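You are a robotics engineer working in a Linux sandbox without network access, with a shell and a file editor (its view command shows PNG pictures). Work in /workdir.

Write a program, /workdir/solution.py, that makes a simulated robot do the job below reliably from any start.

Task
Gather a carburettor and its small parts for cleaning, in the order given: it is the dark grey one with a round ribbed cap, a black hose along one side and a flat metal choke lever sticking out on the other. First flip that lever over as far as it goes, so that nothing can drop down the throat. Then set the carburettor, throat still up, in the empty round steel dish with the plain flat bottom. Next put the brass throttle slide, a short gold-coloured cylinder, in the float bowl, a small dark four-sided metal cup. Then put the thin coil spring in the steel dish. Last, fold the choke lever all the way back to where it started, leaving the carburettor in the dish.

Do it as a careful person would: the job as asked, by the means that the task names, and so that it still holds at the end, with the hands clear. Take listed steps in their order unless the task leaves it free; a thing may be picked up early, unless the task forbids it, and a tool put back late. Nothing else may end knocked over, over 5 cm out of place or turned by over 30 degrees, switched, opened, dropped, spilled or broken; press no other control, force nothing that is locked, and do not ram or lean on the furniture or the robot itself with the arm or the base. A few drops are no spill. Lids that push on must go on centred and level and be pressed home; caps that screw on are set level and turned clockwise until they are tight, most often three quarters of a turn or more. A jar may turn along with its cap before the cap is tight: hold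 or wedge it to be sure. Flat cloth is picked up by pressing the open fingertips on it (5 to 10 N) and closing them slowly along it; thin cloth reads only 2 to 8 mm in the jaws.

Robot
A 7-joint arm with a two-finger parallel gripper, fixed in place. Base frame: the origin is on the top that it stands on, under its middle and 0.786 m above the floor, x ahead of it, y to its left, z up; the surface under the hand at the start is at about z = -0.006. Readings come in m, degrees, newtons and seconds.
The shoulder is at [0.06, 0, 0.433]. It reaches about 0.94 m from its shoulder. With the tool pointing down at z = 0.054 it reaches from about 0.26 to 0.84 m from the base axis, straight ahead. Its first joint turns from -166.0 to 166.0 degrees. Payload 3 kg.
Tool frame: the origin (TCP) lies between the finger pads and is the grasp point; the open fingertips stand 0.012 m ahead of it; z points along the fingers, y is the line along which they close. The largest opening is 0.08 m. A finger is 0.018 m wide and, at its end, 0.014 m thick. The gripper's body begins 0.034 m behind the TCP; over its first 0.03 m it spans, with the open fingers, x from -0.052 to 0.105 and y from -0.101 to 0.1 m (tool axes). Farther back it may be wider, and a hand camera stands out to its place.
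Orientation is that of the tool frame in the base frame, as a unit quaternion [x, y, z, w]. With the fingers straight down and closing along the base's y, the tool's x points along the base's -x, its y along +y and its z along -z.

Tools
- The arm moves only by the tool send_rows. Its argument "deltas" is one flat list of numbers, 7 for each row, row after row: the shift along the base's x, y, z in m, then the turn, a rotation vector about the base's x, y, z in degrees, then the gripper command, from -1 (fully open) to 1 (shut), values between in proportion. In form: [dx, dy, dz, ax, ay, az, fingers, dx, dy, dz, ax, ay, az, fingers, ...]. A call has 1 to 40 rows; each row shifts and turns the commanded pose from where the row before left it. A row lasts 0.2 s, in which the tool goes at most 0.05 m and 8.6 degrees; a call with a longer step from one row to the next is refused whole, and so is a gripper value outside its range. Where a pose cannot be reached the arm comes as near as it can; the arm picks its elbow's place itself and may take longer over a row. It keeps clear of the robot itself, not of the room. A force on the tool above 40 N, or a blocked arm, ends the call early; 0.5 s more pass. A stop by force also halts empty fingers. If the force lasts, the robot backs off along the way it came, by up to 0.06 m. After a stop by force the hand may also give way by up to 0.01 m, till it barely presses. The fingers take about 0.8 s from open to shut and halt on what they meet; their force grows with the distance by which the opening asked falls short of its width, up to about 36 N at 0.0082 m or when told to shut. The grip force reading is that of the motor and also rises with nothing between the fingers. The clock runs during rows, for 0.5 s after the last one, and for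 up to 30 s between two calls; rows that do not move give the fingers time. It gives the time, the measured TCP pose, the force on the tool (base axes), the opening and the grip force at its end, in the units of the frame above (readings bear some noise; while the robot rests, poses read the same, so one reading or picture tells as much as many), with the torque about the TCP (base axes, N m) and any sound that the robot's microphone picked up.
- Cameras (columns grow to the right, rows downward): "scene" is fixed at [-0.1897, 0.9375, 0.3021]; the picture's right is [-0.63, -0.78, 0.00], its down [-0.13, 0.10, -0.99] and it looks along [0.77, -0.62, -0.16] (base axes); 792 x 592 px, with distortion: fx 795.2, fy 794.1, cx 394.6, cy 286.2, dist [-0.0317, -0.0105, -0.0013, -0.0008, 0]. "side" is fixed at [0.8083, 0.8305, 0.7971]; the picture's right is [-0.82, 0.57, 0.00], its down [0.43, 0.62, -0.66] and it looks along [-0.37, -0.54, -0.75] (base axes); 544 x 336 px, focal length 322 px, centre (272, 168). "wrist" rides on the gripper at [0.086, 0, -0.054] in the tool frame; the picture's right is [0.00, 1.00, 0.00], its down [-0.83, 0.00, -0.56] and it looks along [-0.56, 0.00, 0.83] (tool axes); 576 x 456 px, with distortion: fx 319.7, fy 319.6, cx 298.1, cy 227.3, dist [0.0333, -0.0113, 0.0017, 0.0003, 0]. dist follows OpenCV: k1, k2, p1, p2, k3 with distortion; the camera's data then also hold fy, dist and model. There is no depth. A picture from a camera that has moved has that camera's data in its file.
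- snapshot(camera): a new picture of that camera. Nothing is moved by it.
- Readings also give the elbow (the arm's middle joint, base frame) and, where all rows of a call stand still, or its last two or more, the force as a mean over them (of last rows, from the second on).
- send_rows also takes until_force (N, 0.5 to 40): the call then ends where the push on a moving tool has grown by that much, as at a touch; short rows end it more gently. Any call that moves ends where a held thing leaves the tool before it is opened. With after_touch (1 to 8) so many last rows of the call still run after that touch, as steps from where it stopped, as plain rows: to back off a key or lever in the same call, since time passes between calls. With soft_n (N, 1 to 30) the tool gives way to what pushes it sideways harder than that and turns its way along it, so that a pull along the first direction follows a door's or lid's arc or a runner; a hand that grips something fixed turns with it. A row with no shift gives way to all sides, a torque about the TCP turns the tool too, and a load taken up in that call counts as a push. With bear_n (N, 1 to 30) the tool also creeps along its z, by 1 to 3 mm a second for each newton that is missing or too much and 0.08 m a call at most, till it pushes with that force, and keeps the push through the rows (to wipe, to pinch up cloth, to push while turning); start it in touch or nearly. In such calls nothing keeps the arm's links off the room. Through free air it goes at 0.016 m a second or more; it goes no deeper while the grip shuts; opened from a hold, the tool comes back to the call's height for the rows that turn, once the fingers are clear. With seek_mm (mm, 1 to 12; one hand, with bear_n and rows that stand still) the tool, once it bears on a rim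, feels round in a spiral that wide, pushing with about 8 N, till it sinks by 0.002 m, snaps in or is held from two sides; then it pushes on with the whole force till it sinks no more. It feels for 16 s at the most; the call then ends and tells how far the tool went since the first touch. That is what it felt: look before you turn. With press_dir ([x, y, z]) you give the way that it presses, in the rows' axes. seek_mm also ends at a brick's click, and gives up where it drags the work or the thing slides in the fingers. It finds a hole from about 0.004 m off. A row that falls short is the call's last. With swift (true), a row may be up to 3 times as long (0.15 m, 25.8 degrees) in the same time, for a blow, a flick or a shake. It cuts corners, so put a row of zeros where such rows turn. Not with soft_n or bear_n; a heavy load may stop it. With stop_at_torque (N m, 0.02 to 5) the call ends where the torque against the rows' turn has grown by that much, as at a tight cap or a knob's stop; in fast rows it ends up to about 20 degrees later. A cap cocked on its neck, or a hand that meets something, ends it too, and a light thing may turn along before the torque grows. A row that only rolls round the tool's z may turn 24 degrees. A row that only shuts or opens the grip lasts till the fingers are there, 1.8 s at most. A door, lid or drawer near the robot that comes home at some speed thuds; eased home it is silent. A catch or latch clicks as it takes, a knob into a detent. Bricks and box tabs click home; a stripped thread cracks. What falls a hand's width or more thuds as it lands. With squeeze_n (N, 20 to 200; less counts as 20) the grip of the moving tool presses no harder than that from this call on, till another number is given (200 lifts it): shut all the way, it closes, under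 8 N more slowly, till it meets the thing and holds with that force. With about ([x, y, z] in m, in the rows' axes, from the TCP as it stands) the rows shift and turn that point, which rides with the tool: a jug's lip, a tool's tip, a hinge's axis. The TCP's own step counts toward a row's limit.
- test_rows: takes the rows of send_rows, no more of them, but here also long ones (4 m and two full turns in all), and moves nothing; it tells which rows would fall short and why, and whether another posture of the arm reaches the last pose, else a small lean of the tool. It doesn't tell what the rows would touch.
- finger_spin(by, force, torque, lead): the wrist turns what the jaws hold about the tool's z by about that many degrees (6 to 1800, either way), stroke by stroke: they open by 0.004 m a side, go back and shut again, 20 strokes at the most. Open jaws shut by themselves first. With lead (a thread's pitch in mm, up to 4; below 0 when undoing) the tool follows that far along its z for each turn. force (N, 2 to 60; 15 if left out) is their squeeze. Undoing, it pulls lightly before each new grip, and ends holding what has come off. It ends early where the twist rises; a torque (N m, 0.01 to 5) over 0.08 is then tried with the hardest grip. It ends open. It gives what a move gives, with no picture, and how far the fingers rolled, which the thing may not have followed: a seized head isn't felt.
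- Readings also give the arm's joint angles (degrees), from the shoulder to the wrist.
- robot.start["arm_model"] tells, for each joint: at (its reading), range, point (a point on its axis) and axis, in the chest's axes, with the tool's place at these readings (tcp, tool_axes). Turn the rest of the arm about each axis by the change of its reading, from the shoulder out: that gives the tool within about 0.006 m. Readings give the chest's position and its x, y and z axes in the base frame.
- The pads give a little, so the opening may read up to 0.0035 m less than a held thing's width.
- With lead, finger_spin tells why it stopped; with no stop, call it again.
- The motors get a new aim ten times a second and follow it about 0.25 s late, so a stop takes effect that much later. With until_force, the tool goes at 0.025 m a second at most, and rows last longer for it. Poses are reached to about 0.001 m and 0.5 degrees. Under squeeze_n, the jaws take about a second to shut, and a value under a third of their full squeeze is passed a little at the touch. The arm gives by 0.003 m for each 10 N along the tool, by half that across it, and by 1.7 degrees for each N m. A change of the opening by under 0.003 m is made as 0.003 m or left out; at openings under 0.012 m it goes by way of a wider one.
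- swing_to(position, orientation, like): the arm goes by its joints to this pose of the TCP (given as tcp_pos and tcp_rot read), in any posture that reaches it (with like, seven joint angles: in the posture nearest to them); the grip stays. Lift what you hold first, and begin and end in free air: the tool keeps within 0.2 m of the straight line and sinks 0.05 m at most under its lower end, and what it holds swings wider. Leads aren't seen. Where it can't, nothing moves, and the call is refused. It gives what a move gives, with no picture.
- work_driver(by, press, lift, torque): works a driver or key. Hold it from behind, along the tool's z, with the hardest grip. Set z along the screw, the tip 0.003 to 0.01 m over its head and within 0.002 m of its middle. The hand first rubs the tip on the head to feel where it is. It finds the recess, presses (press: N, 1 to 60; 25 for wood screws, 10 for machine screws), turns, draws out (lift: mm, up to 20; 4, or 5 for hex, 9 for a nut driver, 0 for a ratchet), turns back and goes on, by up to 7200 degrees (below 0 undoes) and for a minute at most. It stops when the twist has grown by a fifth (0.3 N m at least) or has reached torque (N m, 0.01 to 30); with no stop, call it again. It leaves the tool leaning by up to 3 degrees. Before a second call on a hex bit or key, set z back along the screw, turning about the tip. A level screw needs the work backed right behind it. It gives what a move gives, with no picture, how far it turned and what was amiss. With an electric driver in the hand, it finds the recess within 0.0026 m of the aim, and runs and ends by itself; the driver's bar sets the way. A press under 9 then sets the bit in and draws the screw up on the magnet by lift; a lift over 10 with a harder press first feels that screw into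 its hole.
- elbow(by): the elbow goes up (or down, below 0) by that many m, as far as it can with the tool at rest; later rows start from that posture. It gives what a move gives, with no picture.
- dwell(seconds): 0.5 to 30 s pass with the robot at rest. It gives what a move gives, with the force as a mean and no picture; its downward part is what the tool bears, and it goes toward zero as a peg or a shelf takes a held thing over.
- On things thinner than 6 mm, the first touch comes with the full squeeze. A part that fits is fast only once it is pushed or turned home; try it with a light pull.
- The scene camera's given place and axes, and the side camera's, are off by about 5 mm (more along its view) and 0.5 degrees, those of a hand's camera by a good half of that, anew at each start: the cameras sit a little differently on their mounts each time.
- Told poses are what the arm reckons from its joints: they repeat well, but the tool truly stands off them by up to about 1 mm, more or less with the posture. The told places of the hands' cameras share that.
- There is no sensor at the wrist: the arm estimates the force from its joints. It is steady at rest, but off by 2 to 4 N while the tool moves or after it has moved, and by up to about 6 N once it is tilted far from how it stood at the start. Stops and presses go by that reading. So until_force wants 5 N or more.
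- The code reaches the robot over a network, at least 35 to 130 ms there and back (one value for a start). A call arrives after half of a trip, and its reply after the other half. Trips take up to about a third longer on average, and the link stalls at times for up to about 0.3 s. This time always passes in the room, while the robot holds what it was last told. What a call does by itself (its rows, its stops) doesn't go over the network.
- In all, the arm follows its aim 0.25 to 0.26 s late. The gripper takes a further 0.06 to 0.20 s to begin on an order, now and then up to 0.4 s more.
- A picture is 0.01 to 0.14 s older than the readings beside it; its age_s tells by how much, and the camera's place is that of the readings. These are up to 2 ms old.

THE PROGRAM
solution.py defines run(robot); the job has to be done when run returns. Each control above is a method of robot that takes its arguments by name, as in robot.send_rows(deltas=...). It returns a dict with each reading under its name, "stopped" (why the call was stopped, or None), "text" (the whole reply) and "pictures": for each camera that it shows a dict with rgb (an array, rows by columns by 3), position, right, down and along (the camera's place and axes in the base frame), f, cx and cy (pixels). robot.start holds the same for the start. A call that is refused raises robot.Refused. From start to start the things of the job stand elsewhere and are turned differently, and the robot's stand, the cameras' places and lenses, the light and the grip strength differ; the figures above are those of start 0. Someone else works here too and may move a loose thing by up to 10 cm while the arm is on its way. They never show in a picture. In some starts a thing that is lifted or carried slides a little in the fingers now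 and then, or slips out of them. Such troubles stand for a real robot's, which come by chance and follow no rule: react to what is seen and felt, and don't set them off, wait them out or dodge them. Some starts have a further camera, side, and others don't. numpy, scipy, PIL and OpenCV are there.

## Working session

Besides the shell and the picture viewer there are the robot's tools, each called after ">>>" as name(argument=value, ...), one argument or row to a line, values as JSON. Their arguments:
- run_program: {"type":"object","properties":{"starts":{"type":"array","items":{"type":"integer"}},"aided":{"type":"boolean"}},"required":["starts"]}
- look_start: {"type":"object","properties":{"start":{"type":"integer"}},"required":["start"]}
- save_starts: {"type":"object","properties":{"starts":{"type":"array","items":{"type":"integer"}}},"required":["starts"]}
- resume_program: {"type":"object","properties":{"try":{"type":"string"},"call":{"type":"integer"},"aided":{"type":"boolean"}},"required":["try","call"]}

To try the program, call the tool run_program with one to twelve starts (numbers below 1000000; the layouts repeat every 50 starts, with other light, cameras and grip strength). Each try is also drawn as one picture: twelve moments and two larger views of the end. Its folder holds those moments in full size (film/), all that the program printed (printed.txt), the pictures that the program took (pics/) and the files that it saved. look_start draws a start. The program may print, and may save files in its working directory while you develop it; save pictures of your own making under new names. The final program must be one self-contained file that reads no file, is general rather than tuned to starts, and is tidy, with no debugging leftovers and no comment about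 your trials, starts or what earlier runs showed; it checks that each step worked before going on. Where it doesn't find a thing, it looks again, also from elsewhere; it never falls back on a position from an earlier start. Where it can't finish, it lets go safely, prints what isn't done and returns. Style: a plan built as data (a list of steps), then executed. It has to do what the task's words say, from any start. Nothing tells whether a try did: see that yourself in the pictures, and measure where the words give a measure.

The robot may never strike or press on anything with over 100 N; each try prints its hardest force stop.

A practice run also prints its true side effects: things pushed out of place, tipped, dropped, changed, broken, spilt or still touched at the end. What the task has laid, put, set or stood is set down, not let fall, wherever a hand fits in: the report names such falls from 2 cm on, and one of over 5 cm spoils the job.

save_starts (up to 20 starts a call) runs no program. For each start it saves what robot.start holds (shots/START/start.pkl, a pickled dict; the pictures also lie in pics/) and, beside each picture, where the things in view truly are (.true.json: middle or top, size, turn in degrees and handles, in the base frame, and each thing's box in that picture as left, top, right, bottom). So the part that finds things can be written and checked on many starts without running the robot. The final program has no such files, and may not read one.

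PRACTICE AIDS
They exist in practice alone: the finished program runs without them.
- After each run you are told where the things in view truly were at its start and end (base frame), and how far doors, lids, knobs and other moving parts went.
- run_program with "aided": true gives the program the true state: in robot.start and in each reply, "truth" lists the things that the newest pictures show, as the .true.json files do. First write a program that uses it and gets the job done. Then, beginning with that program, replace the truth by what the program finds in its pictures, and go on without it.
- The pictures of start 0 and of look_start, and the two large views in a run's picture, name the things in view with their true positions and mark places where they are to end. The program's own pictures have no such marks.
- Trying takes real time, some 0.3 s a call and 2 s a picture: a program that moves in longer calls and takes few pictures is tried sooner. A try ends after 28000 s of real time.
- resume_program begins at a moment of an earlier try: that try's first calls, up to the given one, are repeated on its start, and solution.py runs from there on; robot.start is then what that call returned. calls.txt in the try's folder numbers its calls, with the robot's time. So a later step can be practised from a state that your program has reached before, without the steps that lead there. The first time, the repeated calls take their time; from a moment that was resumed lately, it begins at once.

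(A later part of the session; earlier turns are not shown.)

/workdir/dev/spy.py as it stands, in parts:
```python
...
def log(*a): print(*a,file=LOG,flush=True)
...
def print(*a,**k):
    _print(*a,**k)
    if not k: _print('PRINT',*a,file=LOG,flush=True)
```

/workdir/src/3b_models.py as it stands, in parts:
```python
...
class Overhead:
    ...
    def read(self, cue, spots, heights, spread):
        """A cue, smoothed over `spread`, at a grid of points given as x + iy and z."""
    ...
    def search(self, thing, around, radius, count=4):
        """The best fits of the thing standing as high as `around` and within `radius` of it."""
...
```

>>> run_program(
  starts=[2,3,4,5,6,7,8,9,10,11,12,13],
  aided=true,
)

```text
start 2: the program ran to its end; ended at 173 s after 141 calls; force stops 0; side effects: none; picture: runs/012_start2/film.png
truly, at the start (base frame, m): choke lever middle [0.484, 0.036, 0.055], turned to 0.0 degrees (shut 0.0, open 50.0); lever-choke carburettor middle [0.49, 0.076, 0.033], turned 49.0 degrees; steel parts dish middle [0.295, -0.284, 0.018], turned -153.0 degrees; brass throttle slide middle [0.648, 0.356, 0.006], turned 55.0 degrees; large float bowl middle [0.654, 0.124, 0.009], turned -145.0 degrees; throttle spring middle [0.347, 0.498, 0.003], turned -146.0 degrees; choke plate middle [0.488, 0.084, 0.054], turned to 0.0 degrees (shut 0.0, open 85.0); idle screw middle [0.533, 0.079, 0.037], turned to 0.0 degrees (shut 0.0, open 720.0); ribbed carburettor cap middle [0.534, 0.041, 0.029], turned 49.0 degrees; slide in the throat middle [0.495, 0.077, 0.029], slid to 0.0 (shut 0.0, open 0.001); paper offcut middle [0.333, 0.271, 0.021], its own corners [[0.33, 0.21, 0.014], [0.368, 0.303, -0.002], [0.343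, 0.31, 0.017], [0.287, 0.258, 0.055]], 100% lying open; clutch pulley middle [0.269, 0.276, 0.019], turned 49.0 degrees; white wrapping paper middle [0.213, 0.212, 0.017], its own corners [[0.221, 0.116, -0.002], [0.32, 0.198, 0.004], [0.23, 0.304, 0.039], [0.106, 0.204, 0.004]], 100% lying open
truly, at the end (base frame, m): choke lever middle [0.299, -0.314, 0.069], turned to 0.0 degrees (shut 0.0, open 50.0); lever-choke carburettor middle [0.303, -0.274, 0.047], turned 52.0 degrees; steel parts dish middle [0.294, -0.284, 0.018], turned -154.0 degrees; brass throttle slide middle [0.654, 0.125, 0.009], turned 35.0 degrees; large float bowl middle [0.654, 0.124, 0.009], turned -145.0 degrees; throttle spring middle [0.27, -0.326, 0.017], turned 150.0 degrees; choke plate middle [0.3, -0.267, 0.068], turned to 0.0 degrees (shut 0.0, open 85.0); idle screw middle [0.346, -0.27, 0.051], turned to 0.0 degrees (shut 0.0, open 720.0); slide in the throat middle [0.308, -0.273, 0.043], slid to 0.0 (shut 0.0, open 0.001); ribbed carburettor cap middle [0.348, -0.307, 0.043], turned 52.0 degrees; wire brush middle [0.165, -0.172, 0.018], turned 52.0 degrees; small cleaning brush middle [0.089, -0.16, 0.006], turned 57.0 degrees
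truly, parts that move: choke lever turns from 0 (shut) to 50 (open) degrees: 0 at the start, 0 to 50 on the way, 0 at the end; choke plate turns from 0 (shut) to 85 (open) degrees: 0 at the start, 0 to 85 on the way, 0 at the end; idle screw turns from 0 (shut) to 720 (open) degrees: 0 at the start, 0 to 0 on the way, 0 at the end; slide in the throat slides from 0 (shut) to 1 (open) mm: 0 at the start, 0 to 0 on the way, 0 at the end
All steps are done.

start 3: the program ran to its end; ended at 233 s after 182 calls; force stops 0; side effects: none; picture: runs/012_start3/film.png
truly, at the start (base frame, m): choke lever middle [0.363, 0.333, 0.052], turned to 0.0 degrees (shut 0.0, open 50.0); lever-choke carburettor middle [0.344, 0.369, 0.031], turned 86.0 degrees; steel parts dish middle [0.381, 0.075, 0.016], turned -112.0 degrees; brass throttle slide middle [0.329, 0.539, 0.003], turned 142.0 degrees; large float bowl middle [0.415, 0.679, 0.007], turned 41.0 degrees; throttle spring middle [0.058, 0.669, 0.0], turned -165.0 degrees; wire brush middle [0.23, -0.023, 0.015], turned 89.0 degrees; ribbed carburettor cap middle [0.4, 0.367, 0.027], turned 86.0 degrees; idle screw middle [0.378, 0.397, 0.035], turned to 0.0 degrees (shut 0.0, open 720.0)
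truly, at the end (base frame, m): choke lever middle [0.401, 0.052, 0.066], turned to 0.0 degrees (shut 0.0, open 50.0); lever-choke carburettor middle [0.381, 0.087, 0.045], turned 87.0 degrees; steel parts dish middle [0.381, 0.075, 0.016], turned -112.0 degrees; brass throttle slide middle [0.415, 0.677, 0.006], turned -139.0 degrees; large float bowl middle [0.415, 0.679, 0.007], turned 41.0 degrees; throttle spring middle [0.387, 0.026, 0.014], turned 9.0 degrees; choke plate middle [0.375, 0.092, 0.066], turned to 0.0 degrees (shut 0.0, open 85.0); idle screw middle [0.414, 0.116, 0.049], turned to 0.0 degrees (shut 0.0, open 720.0); slide in the throat middle [0.385, 0.09, 0.041], slid to 0.0 (shut 0.0, open 0.001); ribbed carburettor cap middle [0.437, 0.086, 0.041], turned 87.0 degrees; wire brush middle [0.23, -0.023, 0.015], turned 89.0 degrees; small cleaning brush middle [0.162, -0.058, 0.003], turned 94.0 degrees; white wrapping paper middle [0.041, 0.314, 0.015], its own corners [[0.104, 0.242, -0.005], [0.135, 0.366, 0.001], [0.0, 0.398, 0.036], [-0.04, 0.244, 0.001]], 100% lying open
truly, parts that move: choke lever turns from 0 (shut) to 50 (open) degrees: 0 at the start, 0 to 50 on the way, 0 at the end; idle screw turns from 0 (shut) to 720 (open) degrees: 0 at the start, 0 to 0 on the way, 0 at the end; choke plate turns from 0 (shut) to 85 (open) degrees: 0 at the start, 0 to 85 on the way, 0 at the end; slide in the throat slides from 0 (shut) to 1 (open) mm: 0 at the start, 0 to 0 on the way, 0 at the end; top tool chest drawer slides from 0 (shut) to 375 (open) mm: 0 at the start, 0 to 0 on the way, 0 at the end; throttle drum turns from 0 (shut) to 75 (open) degrees: -0 at the start, -0 to -0 on the way, -0 at the end
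All steps are done.

start 4: the program ran to its end; ended at 161 s after 134 calls; force stops 0; side effects: none; picture: runs/012_start4/film.png
truly, at the start (base frame, m): choke lever middle [0.297, 0.398, 0.05], turned to 0.0 degrees (shut 0.0, open 50.0); lever-choke carburettor middle [0.272, 0.43, 0.029], turned 97.0 degrees; steel parts dish middle [0.465, 0.199, 0.014], turned 47.0 degrees; brass throttle slide middle [-0.002, 0.598, 0.002], turned -58.0 degrees; large float bowl middle [0.368, 0.727, 0.005], turned -5.0 degrees; throttle spring middle [0.225, 0.513, -0.001], turned 7.0 degrees; paper offcut middle [0.022, 0.446, 0.017], its own corners [[0.065, 0.403, 0.009], [0.023, 0.494, -0.007], [0.001, 0.48, 0.013], [0.001, 0.404, 0.051]], 100% lying open; choke plate middle [0.265, 0.433, 0.05], turned to 0.0 degrees (shut 0.0, open 85.0); clutch pulley middle [-0.025, 0.403, 0.015], turned 97.0 degrees; white wrapping paper middle [-0.015, 0.318, 0.013], its own corners [[0.06, 0.259, -0.007], [0.067, 0.387, 0.0], [-0.071, 0.394, 0.035], [-0.082, 0.234, 0.0]], 100% lying open; idle screw middle [0.3, 0.464, 0.033], turned to 0.0 degrees (shut 0.0, open 720.0); ribbed carburettor cap middle [0.327, 0.439, 0.025], turned 97.0 degrees; variator ramp plate middle [-0.152, 0.309, 0.0], turned 105.0 degrees; steel pulley bush middle [-0.208, 0.336, 0.013], turned 97.0 degrees; black roller weight middle [-0.186, 0.261, 0.0], turned 177.0 degrees
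truly, at the end (base frame, m): choke lever middle [0.489, 0.181, 0.064], turned to 0.0 degrees (shut 0.0, open 50.0); lever-choke carburettor middle [0.464, 0.212, 0.043], turned 97.0 degrees; steel parts dish middle [0.465, 0.199, 0.014], turned 46.0 degrees; brass throttle slide middle [0.367, 0.728, 0.005], turned -7.0 degrees; large float bowl middle [0.368, 0.728, 0.005], turned -5.0 degrees; throttle spring middle [0.473, 0.17, 0.012], turned -158.0 degrees; choke plate middle [0.457, 0.216, 0.064], turned to 0.0 degrees (shut 0.0, open 85.0); idle screw middle [0.491, 0.246, 0.047], turned to 0.0 degrees (shut 0.0, open 720.0); slide in the throat middle [0.466, 0.216, 0.039], slid to 0.0 (shut 0.0, open 0.001); ribbed carburettor cap middle [0.519, 0.221, 0.039], turned 97.0 degrees; wire brush middle [0.234, 0.023, 0.013], turned 100.0 degrees; small cleaning brush middle [0.174, -0.024, 0.002], turned 105.0 degrees
truly, parts that move: choke lever turns from 0 (shut) to 50 (open) degrees: 0 at the start, 0 to 50 on the way, 0 at the end; choke plate turns from 0 (shut) to 85 (open) degrees: 0 at the start, 0 to 85 on the way, 0 at the end; idle screw turns from 0 (shut) to 720 (open) degrees: 0 at the start, 0 to 0 on the way, 0 at the end; slide in the throat slides from 0 (shut) to 1 (open) mm: 0 at the start, 0 to 0 on the way, 0 at the end
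All steps are done.

start 5: the program ran to its end; ended at 150 s after 120 calls; force stops 0; side effects: none; picture: runs/012_start5/film.png
truly, at the start (base frame, m): choke lever middle [0.374, 0.361, 0.049], turned to 0.0 degrees (shut 0.0, open 50.0); lever-choke carburettor middle [0.354, 0.396, 0.028], turned 88.0 degrees; steel parts dish middle [0.418, 0.12, 0.013], turned -7.0 degrees; brass throttle slide middle [0.224, 0.387, 0.001], turned 179.0 degrees; large float bowl middle [0.454, 0.757, 0.004], turned -38.0 degrees; throttle spring middle [0.31, 0.545, -0.002], turned -139.0 degrees; choke plate middle [0.348, 0.4, 0.049], turned to 0.0 degrees (shut 0.0, open 85.0); idle screw middle [0.387, 0.425, 0.032], turned to 0.0 degrees (shut 0.0, open 720.0); ribbed carburettor cap middle [0.41, 0.396, 0.024], turned 88.0 degrees; paper offcut middle [0.11, 0.451, 0.016], its own corners [[0.146, 0.402, 0.008], [0.118, 0.499, -0.008], [0.094, 0.488, 0.012], [0.083, 0.412, 0.05]], 100% lying open; white wrapping paper middle [0.053, 0.331, 0.012], its own corners [[0.118, 0.261, -0.008], [0.145, 0.386, -0.001], [0.01, 0.414, 0.034], [-0.026, 0.258, -0.001]], 100% lying open; clutch pulley middle [0.057, 0.416, 0.014], turned 88.0 degrees; wire brush middle [0.253, 0.0, 0.012], turned 91.0 degrees; variator ramp plate middle [-0.084, 0.343, -0.001], turned 96.0 degrees
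truly, at the end (base frame, m): choke lever middle [0.439, 0.098, 0.063], turned to 0.0 degrees (shut 0.0, open 50.0); lever-choke carburettor middle [0.419, 0.133, 0.042], turned 89.0 degrees; steel parts dish middle [0.417, 0.12, 0.013], turned -8.0 degrees; brass throttle slide middle [0.455, 0.757, 0.005], turned -128.0 degrees; large float bowl middle [0.455, 0.757, 0.004], turned -38.0 degrees; throttle spring middle [0.425, 0.072, 0.011], turned 10.0 degrees; choke plate middle [0.412, 0.137, 0.063], turned to 0.0 degrees (shut 0.0, open 85.0); slide in the throat middle [0.422, 0.136, 0.038], slid to 0.0 (shut 0.0, open 0.001); idle screw middle [0.451, 0.162, 0.046], turned to 0.0 degrees (shut 0.0, open 720.0); ribbed carburettor cap middle [0.475, 0.134, 0.038], turned 89.0 degrees; wire brush middle [0.253, 0.0, 0.012], turned 91.0 degrees; small cleaning brush middle [0.186, -0.037, 0.001], turned 96.0 degrees; white wrapping paper middle [0.053, 0.331, 0.012], its own corners [[0.118, 0.261, -0.008], [0.145, 0.386, -0.001], [0.01, 0.414, 0.034], [-0.026, 0.258, -0.001]], 100% lying open
truly, parts that move: choke lever turns from 0 (shut) to 50 (open) degrees: 0 at the start, 0 to 50 on the way, 0 at the end; choke plate turns from 0 (shut) to 85 (open) degrees: 0 at the start, 0 to 85 on the way, 0 at the end; idle screw turns from 0 (shut) to 720 (open) degrees: 0 at the start, 0 to 0 on the way, 0 at the end; slide in the throat slides from 0 (shut) to 1 (open) mm: 0 at the start, 0 to 0 on the way, 0 at the end
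All steps are done.

start 6: the program ran to its end; ended at 157 s after 137 calls; force stops 0; side effects: none; picture: runs/012_start6/film.png
truly, at the start (base frame, m): choke lever middle [0.483, 0.329, 0.047], turned to 0.0 degrees (shut 0.0, open 50.0); lever-choke carburettor middle [0.472, 0.29, 0.026], turned -137.0 degrees; steel parts dish middle [0.473, 0.512, 0.011], turned -122.0 degrees; brass throttle slide middle [0.579, 0.005, -0.001], turned 68.0 degrees; large float bowl middle [0.337, 0.355, 0.002], turned 104.0 degrees; throttle spring middle [0.509, 0.035, -0.004], turned 71.0 degrees; idle screw middle [0.429, 0.293, 0.03], turned to 0.0 degrees (shut 0.0, open 720.0); ribbed carburettor cap middle [0.433, 0.33, 0.022], turned -137.0 degrees; choke plate middle [0.474, 0.282, 0.047], turned to 0.0 degrees (shut 0.0, open 85.0)
truly, at the end (base frame, m): choke lever middle [0.473, 0.541, 0.061], turned to 0.0 degrees (shut 0.0, open 50.0); lever-choke carburettor middle [0.464, 0.502, 0.04], turned -135.0 degrees; steel parts dish middle [0.474, 0.51, 0.011], turned -125.0 degrees; brass throttle slide middle [0.336, 0.355, 0.002], turned 104.0 degrees; large float bowl middle [0.337, 0.355, 0.002], turned 104.0 degrees; throttle spring middle [0.493, 0.524, 0.009], turned 167.0 degrees; choke plate middle [0.465, 0.495, 0.061], turned to 0.0 degrees (shut 0.0, open 85.0); slide in the throat middle [0.459, 0.502, 0.036], slid to 0.0 (shut 0.0, open 0.001); idle screw middle [0.42, 0.503, 0.044], turned to 0.0 degrees (shut 0.0, open 720.0); ribbed carburettor cap middle [0.423, 0.54, 0.036], turned -135.0 degrees; wire brush middle [0.824, 0.498, 0.01], turned -134.0 degrees
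truly, parts that move: choke lever turns from 0 (shut) to 50 (open) degrees: 0 at the start, 0 to 50 on the way, 0 at the end; idle screw turns from 0 (shut) to 720 (open) degrees: 0 at the start, 0 to 0 on the way, 0 at the end; choke plate turns from 0 (shut) to 85 (open) degrees: 0 at the start, 0 to 85 on the way, 0 at the end; slide in the throat slides from 0 (shut) to 1 (open) mm: 0 at the start, 0 to 0 on the way, 0 at the end
All steps are done.

start 7: the program ran to its end; ended at 155 s after 123 calls; force stops 0; side effects: none; picture: runs/012_start7/film.png
truly, at the start (base frame, m): choke lever middle [0.302, 0.426, 0.048], turned to 0.0 degrees (shut 0.0, open 50.0); lever-choke carburettor middle [0.277, 0.458, 0.027], turned 97.0 degrees; steel parts dish middle [0.36, 0.299, 0.012], turned 95.0 degrees; brass throttle slide middle [-0.018, 0.678, -0.001], turned 30.0 degrees; large float bowl middle [0.411, 0.657, 0.003], turned 8.0 degrees; throttle spring middle [0.17, 0.695, -0.004], turned -93.0 degrees; choke plate middle [0.27, 0.461, 0.048], turned to 0.0 degrees (shut 0.0, open 85.0); idle screw middle [0.304, 0.491, 0.031], turned to 0.0 degrees (shut 0.0, open 720.0); ribbed carburettor cap middle [0.332, 0.466, 0.023], turned 97.0 degrees; paper offcut middle [0.027, 0.474, 0.014], its own corners [[0.07, 0.43, 0.007], [0.027, 0.521, -0.009], [0.005, 0.507, 0.01], [0.006, 0.431, 0.048]], 100% lying open; white wrapping paper middle [-0.01, 0.346, 0.011], its own corners [[0.065, 0.287, -0.009], [0.072, 0.415, -0.003], [-0.067, 0.421, 0.032], [-0.077, 0.261, -0.003]], 100% lying open; clutch pulley middle [-0.02, 0.43, 0.012], turned 97.0 degrees; wire brush middle [0.239, 0.05, 0.011], turned 100.0 degrees; variator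 ramp plate middle [-0.148, 0.336, -0.003], turned 105.0 degrees
truly, at the end (base frame, m): choke lever middle [0.383, 0.28, 0.062], turned to 0.0 degrees (shut 0.0, open 50.0); lever-choke carburettor middle [0.357, 0.311, 0.041], turned 98.0 degrees; steel parts dish middle [0.358, 0.299, 0.012], turned 93.0 degrees; brass throttle slide middle [0.411, 0.653, 0.002], turned 7.0 degrees; large float bowl middle [0.411, 0.657, 0.003], turned 8.0 degrees; throttle spring middle [0.371, 0.252, 0.01], turned 16.0 degrees; choke plate middle [0.35, 0.314, 0.062], turned to 0.0 degrees (shut 0.0, open 85.0); idle screw middle [0.384, 0.345, 0.045], turned to 0.0 degrees (shut 0.0, open 720.0); slide in the throat middle [0.36, 0.315, 0.037], slid to 0.0 (shut 0.0, open 0.001); ribbed carburettor cap middle [0.412, 0.321, 0.037], turned 98.0 degrees; wire brush middle [0.239, 0.05, 0.011], turned 100.0 degrees; paper offcut middle [0.027, 0.474, 0.014], its own corners [[0.07, 0.43, 0.007], [0.027, 0.521, -0.009], [0.005, 0.507, 0.01], [0.006, 0.431, 0.048]], 100% lying open; small cleaning brush middle [0.179, 0.003, -0.001], turned 105.0 degrees; white wrapping paper middle [-0.01, 0.346, 0.011], its own corners [[0.065, 0.287, -0.009], [0.072, 0.415, -0.003], [-0.067, 0.421, 0.032], [-0.077, 0.261, -0.003]], 100% lying open; clutch pulley middle [-0.02, 0.43, 0.012], turned 97.0 degrees
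truly, parts that move: choke lever turns from 0 (shut) to 50 (open) degrees: 0 at the start, 0 to 50 on the way, 0 at the end; choke plate turns from 0 (shut) to 85 (open) degrees: 0 at the start, 0 to 85 on the way, 0 at the end; idle screw turns from 0 (shut) to 720 (open) degrees: 0 at the start, 0 to 0 on the way, 0 at the end; slide in the throat slides from 0 (shut) to 1 (open) mm: 0 at the start, 0 to 0 on the way, 0 at the end
All steps are done.

start 8: the program ran to its end; ended at 150 s after 122 calls; force stops 0; side effects: none; picture: runs/012_start8/film.png
truly, at the start (base frame, m): choke lever middle [0.349, 0.312, 0.053], turned to 0.0 degrees (shut 0.0, open 50.0); lever-choke carburettor middle [0.327, 0.347, 0.032], turned 91.0 degrees; steel parts dish middle [0.378, 0.029, 0.017], turned -21.0 degrees; brass throttle slide middle [0.22, 0.453, 0.004], turned 132.0 degrees; large float bowl middle [0.423, 0.619, 0.008], turned -68.0 degrees; throttle spring middle [0.226, 0.351, 0.001], turned -30.0 degrees; choke plate middle [0.32, 0.351, 0.053], turned to 0.0 degrees (shut 0.0, open 85.0); idle screw middle [0.358, 0.377, 0.036], turned to 0.0 degrees (shut 0.0, open 720.0); paper offcut middle [0.08, 0.39, 0.02], its own corners [[0.118, 0.342, 0.012], [0.086, 0.437, -0.004], [0.062, 0.425, 0.016], [0.055, 0.349, 0.053]], 100% lying open; ribbed carburettor cap middle [0.383, 0.349, 0.028], turned 91.0 degrees; clutch pulley middle [0.029, 0.352, 0.017], turned 91.0 degrees; white wrapping paper middle [0.03, 0.266, 0.016], its own corners [[0.098, 0.199, -0.004], [0.118, 0.326, 0.002], [-0.018, 0.347, 0.037], [-0.046, 0.189, 0.002]], 100% lying open
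truly, at the end (base frame, m): choke lever middle [0.4, 0.008, 0.067], turned to 0.0 degrees (shut 0.0, open 50.0); lever-choke carburettor middle [0.378, 0.042, 0.046], turned 91.0 degrees; steel parts dish middle [0.377, 0.029, 0.017], turned -22.0 degrees; brass throttle slide middle [0.421, 0.619, 0.007], turned 113.0 degrees; large float bowl middle [0.423, 0.618, 0.008], turned -68.0 degrees; throttle spring middle [0.386, -0.019, 0.015], turned -170.0 degrees; choke plate middle [0.371, 0.046, 0.067], turned to 0.0 degrees (shut 0.0, open 85.0); idle screw middle [0.409, 0.072, 0.05], turned to 0.0 degrees (shut 0.0, open 720.0); slide in the throat middle [0.381, 0.045, 0.042], slid to 0.0 (shut 0.0, open 0.001); ribbed carburettor cap middle [0.434, 0.045, 0.042], turned 91.0 degrees; wire brush middle [0.246, -0.054, 0.016], turned 94.0 degrees; small cleaning brush middle [0.181, -0.095, 0.004], turned 99.0 degrees; white wrapping paper middle [0.03, 0.266, 0.016], its own corners [[0.098, 0.199, -0.004], [0.118, 0.326, 0.002], [-0.018, 0.347, 0.037], [-0.046, 0.189, 0.002]], 100% lying open
truly, parts that move: choke lever turns from 0 (shut) to 50 (open) degrees: 0 at the start, 0 to 50 on the way, 0 at the end; choke plate turns from 0 (shut) to 85 (open) degrees: 0 at the start, 0 to 85 on the way, 0 at the end; idle screw turns from 0 (shut) to 720 (open) degrees: 0 at the start, 0 to 0 on the way, 0 at the end; slide in the throat slides from 0 (shut) to 1 (open) mm: 0 at the start, 0 to 0 on the way, 0 at the end
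All steps are done.

start 9: the program ran to its end; ended at 162 s after 123 calls; force stops 0; side effects: none; picture: runs/012_start9/film.png
truly, at the start (base frame, m): choke lever middle [0.314, 0.41, 0.05], turned to 0.0 degrees (shut 0.0, open 50.0); lever-choke carburettor middle [0.289, 0.442, 0.028], turned 96.0 degrees; steel parts dish middle [0.418, 0.096, 0.013], turned 98.0 degrees; brass throttle slide middle [0.183, 0.741, 0.001], turned -15.0 degrees; large float bowl middle [0.473, 0.498, 0.004], turned -129.0 degrees; throttle spring middle [0.265, 0.69, -0.002], turned -90.0 degrees; white wrapping paper middle [0.0, 0.333, 0.012], its own corners [[0.075, 0.274, -0.008], [0.083, 0.402, -0.001], [-0.055, 0.409, 0.034], [-0.068, 0.25, -0.001]], 100% lying open; clutch pulley middle [-0.008, 0.418, 0.014], turned 96.0 degrees; paper offcut middle [0.039, 0.461, 0.016], its own corners [[0.081, 0.417, 0.009], [0.04, 0.509, -0.008], [0.018, 0.495, 0.012], [0.017, 0.419, 0.05]], 100% lying open; variator ramp plate middle [-0.137, 0.326, -0.001], turned 104.0 degrees; steel pulley bush middle [-0.192, 0.354, 0.012], turned 96.0 degrees; black roller weight middle [-0.171, 0.278, -0.001], turned 176.0 degrees; choke plate middle [0.282, 0.445, 0.049], turned to 0.0 degrees (shut 0.0, open 85.0); clear plastic wrapper middle [-0.231, 0.269, 0.011], its own corners [[-0.172, 0.212, -0.002], [-0.187, 0.327, -0.007], [-0.326, 0.302, 0.0], [-0.279, 0.215, 0.017]], 100% lying open; variator pulley middle [-0.269, 0.348, 0.006], turned 108.0 degrees; clutch bell middle [-0.24, 0.244, 0.003], turned 126.0 degrees
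truly, at the end (base frame, m): choke lever middle [0.442, 0.078, 0.064], turned to 0.0 degrees (shut 0.0, open 50.0); lever-choke carburettor middle [0.416, 0.109, 0.042], turned 98.0 degrees; steel parts dish middle [0.418, 0.096, 0.013], turned 97.0 degrees; brass throttle slide middle [0.473, 0.499, 0.004], turned -129.0 degrees; large float bowl middle [0.473, 0.498, 0.004], turned -129.0 degrees; throttle spring middle [0.431, 0.051, 0.011], turned 17.0 degrees; choke plate middle [0.409, 0.112, 0.063], turned to 0.0 degrees (shut 0.0, open 85.0); idle screw middle [0.443, 0.143, 0.046], turned to 0.0 degrees (shut 0.0, open 720.0); slide in the throat middle [0.419, 0.113, 0.038], slid to 0.0 (shut 0.0, open 0.001); ribbed carburettor cap middle [0.471, 0.119, 0.038], turned 98.0 degrees; wire brush middle [0.246, 0.035, 0.012], turned 99.0 degrees; small cleaning brush middle [0.185, -0.011, 0.001], turned 104.0 degrees
truly, parts that move: choke lever turns from 0 (shut) to 50 (open) degrees: 0 at the start, 0 to 50 on the way, 0 at the end; choke plate turns from 0 (shut) to 85 (open) degrees: 0 at the start, 0 to 85 on the way, 0 at the end; idle screw turns from 0 (shut) to 720 (open) degrees: 0 at the start, 0 to 0 on the way, 0 at the end; slide in the throat slides from 0 (shut) to 1 (open) mm: 0 at the start, 0 to 0 on the way, 0 at the end
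All steps are done.

start 10: the program ran to its end; ended at 154 s after 122 calls; force stops 0; side effects: none; picture: runs/012_start10/film.png
truly, at the start (base frame, m): choke lever middle [0.343, 0.357, 0.054], turned to 0.0 degrees (shut 0.0, open 50.0); lever-choke carburettor middle [0.318, 0.389, 0.033], turned 96.0 degrees; steel parts dish middle [0.424, 0.08, 0.018], turned 150.0 degrees; brass throttle slide middle [0.364, 0.662, 0.006], turned -7.0 degrees; large float bowl middle [0.457, 0.496, 0.009], turned -41.0 degrees; throttle spring middle [0.17, 0.469, 0.003], turned 114.0 degrees; paper offcut middle [0.069, 0.406, 0.021], its own corners [[0.111, 0.363, 0.013], [0.069, 0.454, -0.003], [0.047, 0.44, 0.017], [0.047, 0.363, 0.054]], 100% lying open; clutch pulley middle [0.021, 0.363, 0.019], turned 96.0 degrees; white wrapping paper middle [0.031, 0.278, 0.017], its own corners [[0.106, 0.219, -0.003], [0.113, 0.347, 0.004], [-0.025, 0.354, 0.038], [-0.037, 0.194, 0.003]], 100% lying open; variator ramp plate middle [-0.107, 0.27, 0.004], turned 104.0 degrees; steel pulley bush middle [-0.162, 0.297, 0.017], turned 96.0 degrees; black roller weight middle [-0.14, 0.221, 0.004], turned 176.0 degrees; choke plate middle [0.311, 0.392, 0.054], turned to 0.0 degrees (shut 0.0, open 85.0); variator pulley middle [-0.239, 0.291, 0.011], turned 108.0 degrees; clear plastic wrapper middle [-0.2, 0.212, 0.016], its own corners [[-0.141, 0.156, 0.003], [-0.156, 0.27, -0.003], [-0.296, 0.244, 0.005], [-0.247, 0.157, 0.022]], 100% lying open; idle screw middle [0.346, 0.422, 0.037], turned to 0.0 degrees (shut 0.0, open 720.0)
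truly, at the end (base frame, m): choke lever middle [0.449, 0.062, 0.068], turned to 0.0 degrees (shut 0.0, open 50.0); lever-choke carburettor middle [0.423, 0.093, 0.047], turned 99.0 degrees; steel parts dish middle [0.424, 0.08, 0.018], turned 150.0 degrees; brass throttle slide middle [0.457, 0.495, 0.009], turned -41.0 degrees; large float bowl middle [0.457, 0.497, 0.009], turned -41.0 degrees; throttle spring middle [0.439, 0.035, 0.016], turned 17.0 degrees; choke plate middle [0.416, 0.096, 0.068], turned to 0.0 degrees (shut 0.0, open 85.0); slide in the throat middle [0.426, 0.097, 0.043], slid to 0.0 (shut 0.0, open 0.001); idle screw middle [0.45, 0.127, 0.051], turned to 0.0 degrees (shut 0.0, open 720.0); ribbed carburettor cap middle [0.478, 0.103, 0.043], turned 99.0 degrees; wire brush middle [0.278, -0.018, 0.017], turned 99.0 degrees; small cleaning brush middle [0.218, -0.065, 0.006], turned 104.0 degrees
truly, parts that move: choke lever turns from 0 (shut) to 50 (open) degrees: 0 at the start, 0 to 50 on the way, 0 at the end; choke plate turns from 0 (shut) to 85 (open) degrees: 0 at the start, 0 to 85 on the way, 0 at the end; idle screw turns from 0 (shut) to 720 (open) degrees: 0 at the start, 0 to 0 on the way, 0 at the end; slide in the throat slides from 0 (shut) to 1 (open) mm: 0 at the start, 0 to 0 on the way, 0 at the end
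All steps are done.

start 11: the program ran to its end; ended at 190 s after 140 calls; force stops 0; side effects: none; picture: runs/012_start11/film.png
truly, at the start (base frame, m): choke lever middle [0.376, 0.364, 0.048], turned to 0.0 degrees (shut 0.0, open 50.0); lever-choke carburettor middle [0.357, 0.4, 0.027], turned 86.0 degrees; steel parts dish middle [0.4, -0.015, 0.012], turned 6.0 degrees; brass throttle slide middle [0.289, 0.529, -0.001], turned 118.0 degrees; large float bowl middle [0.362, 0.785, 0.003], turned -156.0 degrees; throttle spring middle [0.24, 0.577, -0.004], turned -79.0 degrees; paper offcut middle [0.114, 0.46, 0.015], its own corners [[0.148, 0.41, 0.007], [0.123, 0.507, -0.009], [0.099, 0.497, 0.011], [0.085, 0.422, 0.048]], 100% lying open; clutch pulley middle [0.06, 0.426, 0.012], turned 86.0 degrees; white wrapping paper middle [0.055, 0.34, 0.011], its own corners [[0.118, 0.269, -0.009], [0.147, 0.394, -0.003], [0.012, 0.425, 0.032], [-0.026, 0.269, -0.003]], 100% lying open; choke plate middle [0.35, 0.404, 0.048], turned to 0.0 degrees (shut 0.0, open 85.0); variator ramp plate middle [-0.082, 0.356, -0.002], turned 94.0 degrees; steel pulley bush middle [-0.132, 0.392, 0.011], turned 86.0 degrees; idle screw middle [0.39, 0.428, 0.031], turned to 0.0 degrees (shut 0.0, open 720.0); black roller weight middle [-0.124, 0.314, -0.003], turned 166.0 degrees; ribbed carburettor cap middle [0.413, 0.398, 0.023], turned 86.0 degrees; variator pulley middle [-0.209, 0.4, 0.004], turned 98.0 degrees
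truly, at the end (base frame, m): choke lever middle [0.42, -0.038, 0.062], turned to 0.0 degrees (shut 0.0, open 50.0); lever-choke carburettor middle [0.401, -0.002, 0.041], turned 87.0 degrees; steel parts dish middle [0.4, -0.015, 0.012], turned 5.0 degrees; brass throttle slide middle [0.363, 0.786, 0.002], turned -137.0 degrees; large float bowl middle [0.362, 0.785, 0.003], turned -156.0 degrees; throttle spring middle [0.405, -0.06, 0.01], turned -170.0 degrees; choke plate middle [0.394, 0.002, 0.062], turned to 0.0 degrees (shut 0.0, open 85.0); idle screw middle [0.434, 0.026, 0.045], turned to 0.0 degrees (shut 0.0, open 720.0); slide in the throat middle [0.404, 0.001, 0.037], slid to 0.0 (shut 0.0, open 0.001); ribbed carburettor cap middle [0.457, -0.003, 0.037], turned 87.0 degrees; wire brush middle [0.247, 0.006, 0.011], turned 89.0 degrees; small cleaning brush middle [0.18, -0.03, -0.001], turned 94.0 degrees
truly, parts that move: choke lever turns from 0 (shut) to 50 (open) degrees: 0 at the start, 0 to 50 on the way, 0 at the end; choke plate turns from 0 (shut) to 85 (open) degrees: 0 at the start, 0 to 85 on the way, 0 at the end; idle screw turns from 0 (shut) to 720 (open) degrees: 0 at the start, 0 to 0 on the way, 0 at the end; slide in the throat slides from 0 (shut) to 1 (open) mm: 0 at the start, 0 to 0 on the way, 0 at the end
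All steps are done.

start 12: the program ran to its end; ended at 193 s after 179 calls; force stops 0; side effects: none; picture: runs/012_start12/film.png
truly, at the start (base frame, m): choke lever middle [0.551, -0.014, 0.055], turned to 0.0 degrees (shut 0.0, open 50.0); lever-choke carburettor middle [0.518, -0.038, 0.033], turned -176.0 degrees; steel parts dish middle [0.703, 0.025, 0.018], turned 178.0 degrees; brass throttle slide middle [0.341, -0.022, 0.006], turned 112.0 degrees; large float bowl middle [0.354, 0.105, 0.009], turned -78.0 degrees; throttle spring middle [0.184, -0.169, 0.003], turned -53.0 degrees; paper offcut middle [0.489, -0.286, 0.021], its own corners [[0.534, -0.246, 0.014], [0.441, -0.283, -0.003], [0.454, -0.306, 0.017], [0.53, -0.31, 0.055]], 100% lying open; choke plate middle [0.515, -0.044, 0.054], turned to 0.0 degrees (shut 0.0, open 85.0); clutch pulley middle [0.529, -0.335, 0.019], turned -176.0 degrees; idle screw middle [0.486, -0.008, 0.037], turned to 0.0 degrees (shut 0.0, open 720.0); white wrapping paper middle [0.615, -0.33, 0.017], its own corners [[0.678, -0.258, -0.003], [0.55, -0.245, 0.004], [0.537, -0.382, 0.039], [0.696, -0.401, 0.004]], 100% lying open; ribbed carburettor cap middle [0.513, 0.018, 0.029], turned -176.0 degrees; variator ramp plate middle [0.616, -0.468, 0.004], turned -168.0 degrees; steel pulley bush middle [0.587, -0.522, 0.017], turned -176.0 degrees; black roller weight middle [0.663, -0.504, 0.004], turned -96.0 degrees
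truly, at the end (base frame, m): choke lever middle [0.721, 0.048, 0.069], turned to 0.0 degrees (shut 0.0, open 50.0); lever-choke carburettor middle [0.689, 0.024, 0.047], turned -175.0 degrees; steel parts dish middle [0.702, 0.024, 0.018], turned 176.0 degrees; brass throttle slide middle [0.352, 0.105, 0.009], turned -77.0 degrees; large float bowl middle [0.354, 0.105, 0.009], turned -78.0 degrees; throttle spring middle [0.747, 0.039, 0.016], turned 104.0 degrees; choke plate middle [0.685, 0.017, 0.068], turned to 0.0 degrees (shut 0.0, open 85.0); slide in the throat middle [0.685, 0.027, 0.043], slid to -0.0 (shut 0.0, open 0.001); idle screw middle [0.656, 0.053, 0.051], turned to 0.0 degrees (shut 0.0, open 720.0); ribbed carburettor cap middle [0.682, 0.08, 0.043], turned -175.0 degrees; wire brush middle [0.923, -0.097, 0.017], turned -173.0 degrees; small cleaning brush middle [0.967, -0.159, 0.006], turned -168.0 degrees; white wrapping paper middle [0.615, -0.33, 0.017], its own corners [[0.678, -0.258, -0.003], [0.55, -0.245, 0.004], [0.537, -0.382, 0.039], [0.696, -0.401, 0.004]], 100% lying open; paper offcut middle [0.489, -0.286, 0.021], its own corners [[0.534, -0.246, 0.014], [0.441, -0.283, -0.003], [0.454, -0.306, 0.017], [0.53, -0.31, 0.055]], 100% lying open; clutch pulley middle [0.529, -0.335, 0.019], turned -176.0 degrees
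truly, parts that move: choke lever turns from 0 (shut) to 50 (open) degrees: 0 at the start, 0 to 50 on the way, 0 at the end; choke plate turns from 0 (shut) to 85 (open) degrees: 0 at the start, 0 to 85 on the way, 0 at the end; idle screw turns from 0 (shut) to 720 (open) degrees: 0 at the start, 0 to 0 on the way, 0 at the end; slide in the throat slides from 0 (shut) to 1 (open) mm: 0 at the start, 0 to 0 on the way, -0 at the end
All steps are done.

start 13: the program ran to its end; ended at 193 s after 144 calls; force stops 0; side effects: none; picture: runs/012_start13/film.png
truly, at the start (base frame, m): choke lever middle [0.36, 0.375, 0.052], turned to 0.0 degrees (shut 0.0, open 50.0); lever-choke carburettor middle [0.338, 0.41, 0.03], turned 90.0 degrees; steel parts dish middle [0.417, 0.071, 0.015], turned -171.0 degrees; brass throttle slide middle [0.158, 0.641, 0.003], turned 112.0 degrees; large float bowl middle [0.453, 0.696, 0.006], turned -26.0 degrees; throttle spring middle [0.054, 0.677, 0.0], turned 114.0 degrees; paper offcut middle [0.092, 0.454, 0.018], its own corners [[0.129, 0.406, 0.011], [0.098, 0.501, -0.005], [0.074, 0.489, 0.014], [0.066, 0.413, 0.052]], 100% lying open; clutch pulley middle [0.04, 0.416, 0.016], turned 90.0 degrees; white wrapping paper middle [0.041, 0.33, 0.014], its own corners [[0.109, 0.263, -0.005], [0.13, 0.39, 0.001], [-0.007, 0.411, 0.036], [-0.035, 0.254, 0.001]], 100% lying open; steel pulley bush middle [-0.149, 0.37, 0.014], turned 90.0 degrees; variator ramp plate middle [-0.097, 0.337, 0.001], turned 98.0 degrees; choke plate middle [0.332, 0.414, 0.051], turned to 0.0 degrees (shut 0.0, open 85.0); variator pulley middle [-0.226, 0.372, 0.008], turned 102.0 degrees; crumpled tissue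 middle [0.049, 0.88, 0.003]; domed carburettor middle [-0.259, 0.772, 0.032], turned 55.0 degrees; idle screw middle [0.369, 0.44, 0.034], turned to 0.0 degrees (shut 0.0, open 720.0)
truly, at the end (base frame, m): choke lever middle [0.442, 0.051, 0.066], turned to 0.0 degrees (shut 0.0, open 50.0); lever-choke carburettor middle [0.418, 0.084, 0.044], turned 94.0 degrees; steel parts dish middle [0.417, 0.07, 0.015], turned -172.0 degrees; brass throttle slide middle [0.453, 0.697, 0.006], turned -176.0 degrees; large float bowl middle [0.452, 0.699, 0.006], turned -27.0 degrees; throttle spring middle [0.422, 0.021, 0.014], turned -173.0 degrees; choke plate middle [0.411, 0.087, 0.065], turned to 0.0 degrees (shut 0.0, open 85.0); idle screw middle [0.447, 0.116, 0.048], turned to 0.0 degrees (shut 0.0, open 720.0); slide in the throat middle [0.421, 0.087, 0.04], slid to -0.0 (shut 0.0, open 0.001); ribbed carburettor cap middle [0.473, 0.089, 0.04], turned 94.0 degrees; wire brush middle [0.255, 0.009, 0.015], turned 93.0 degrees; small cleaning brush middle [0.19, -0.031, 0.003], turned 98.0 degrees
truly, parts that move: choke lever turns from 0 (shut) to 50 (open) degrees: 0 at the start, 0 to 50 on the way, 0 at the end; choke plate turns from 0 (shut) to 85 (open) degrees: 0 at the start, 0 to 85 on the way, 0 at the end; idle screw turns from 0 (shut) to 720 (open) degrees: 0 at the start, 0 to 0 on the way, 0 at the end; slide in the throat slides from 0 (shut) to 1 (open) mm: 0 at the start, 0 to 0 on the way, -0 at the end
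All steps are done.
```

```bash
cd /workdir && cat > dev/digest.py <<'E'
import sys,glob,re
for pat in sys.argv[1:]:
  for f in sorted(glob.glob(f'runs/{pat}_start*/log.txt'),key=lambda s:int(re.search(r'start(\d+)',s)[1])):
    L=open(f).read().split('\n'); out=[]; mins={}; step=''; tag=''; surv=0
    for i,l in enumerate(L):
        if l.startswith('STEP'): step=l[5:20]
        if l.startswith('  pic'): tag=l.split()[-1]; n=l.split()[1]; surv+=tag=='survey'
        m=re.match(r'\s+see (.*) z(-?\d+) ([\d.-]+) .* err ([\d.]+)',l)
        if m:
            nm,z,s,e=m[1].split()[-1],int(m[2]),float(m[3]),float(m[4])
            if m[2]=='-0' or tag in('survey','calib','get_bearings'):
                if e>20 and s>0.95: out.append(f'falselead {nm} {s} p{n}')
                continue
            if nm=='carburettor':
                if z==0: prev=(s,e); continue
                s,e=max(prev,(s,e))
                if e>3 and 'find' not in step: out.append(f'carb err {e} p{n}')
            elif e>3.5: out.append(f'{nm}{z or ""} {s} err {e} p{n}')
            k=nm[:6]+(str(z) if z and nm!='carburettor' else ''); mins[k]=min(mins.get(k,9),s)
        if 'MOVED' in l: out.append(l.strip()[:110])
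        if 'SLID' in l and not re.search(r' n1 ',L[i-1]): out.append(f'{step}:'+l.strip())
        if 'PRINT' in l and 'All steps' not in l: out.append(l)
        if '40 N' in l or 'blocked' in l or 'heard' in l or 'thud' in l: out.append(f'{step}:'+l[:150])
        m=re.match(r'\s+lever (\S+) (\S+)',l)
        if m and m[2]!='None' and abs(float(m[1])-float(m[2]))>2.5: out.append(l.strip())
    print(re.search(r'start(\d+)',f)[1],'surv',surv,' '.join(f'{k} {v}' for k,v in mins.items()))
    for o in out: print('     ',o)
E
python3 dev/digest.py 011 012
```

```text
0 surv 5 carbur 1.23 dish 1.15 bowl 1.0 slide 1.4 slide3 1.36 spring 1.06 spring14 1.0
      put the throttl:t102.2 n15 feel [0.3749, 0.004, 0.0063] ypr 131 0 -0 F[-0.4, 0.2, -0.3] o0.0305 stopped in row 13: the force on the tool passed its limit at 40 N (the
1 surv 20 carbur 1.22 dish 1.24 bowl 1.38 slide 1.68 slide3 1.6 spring 2.45 spring14 1.01
2 surv 8 carbur 1.25 dish 1.28 bowl 1.39 slide 1.68 slide4 1.62 spring 1.94 spring14 1.04
3 surv 22 carbur 1.28 dish 1.23 bowl 1.43 slide 1.57 slide4 1.65 spring 2.11 spring14 1.19
4 surv 6 carbur 1.23 dish 1.26 bowl 1.43 slide 1.64 slide4 1.6 spring 1.19 spring14 0.92
5 surv 1 carbur 1.22 dish 1.24 bowl 1.41 slide 1.17 slide3 1.63 spring 1.51 spring14 1.12
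      slide 1.17 err 3.9 p15
      spring 1.51 err 3.7 p19
6 surv 7 carbur 1.25 dish 0.91 bowl 1.2 slide 1.26 slide3 1.34 spring 1.07 spring14 0.8
      spring 1.07 err 9.1 p25
7 surv 2 carbur 1.23 dish 1.28 bowl 1.13 slide 1.46 slide3 1.67 spring 2.36 spring14 1.27
      dish 1.62 err 4.1 p9
8 surv 2 carbur 1.24 dish 1.21 bowl 1.28 slide 1.47 slide4 1.66 spring 1.95 spring14 1.12
9 surv 2 carbur 1.2 dish 1.3 bowl 1.43 slide 1.27 slide3 1.61 spring 2.39 spring14 1.32
10 surv 2 carbur 1.24 dish 1.24 bowl 1.3 slide 1.23 slide4 1.56 spring 1.06 spring14 1.36
11 surv 8 carbur 1.24 dish 1.25 bowl 1.39 slide 1.43 slide3 1.76 spring 1.98 spring14 0.94
      slide 1.43 err 4.2 p22
12 surv 21 carbur 1.26 dish 1.23 bowl 1.33 slide 1.41 slide4 1.37 spring 2.02 spring14 1.05
      lever -3.0 0.0
13 surv 9 carbur 1.26 dish 1.28 bowl 1.45 slide 1.6 slide4 1.67 spring 1.21 spring14 1.33
```

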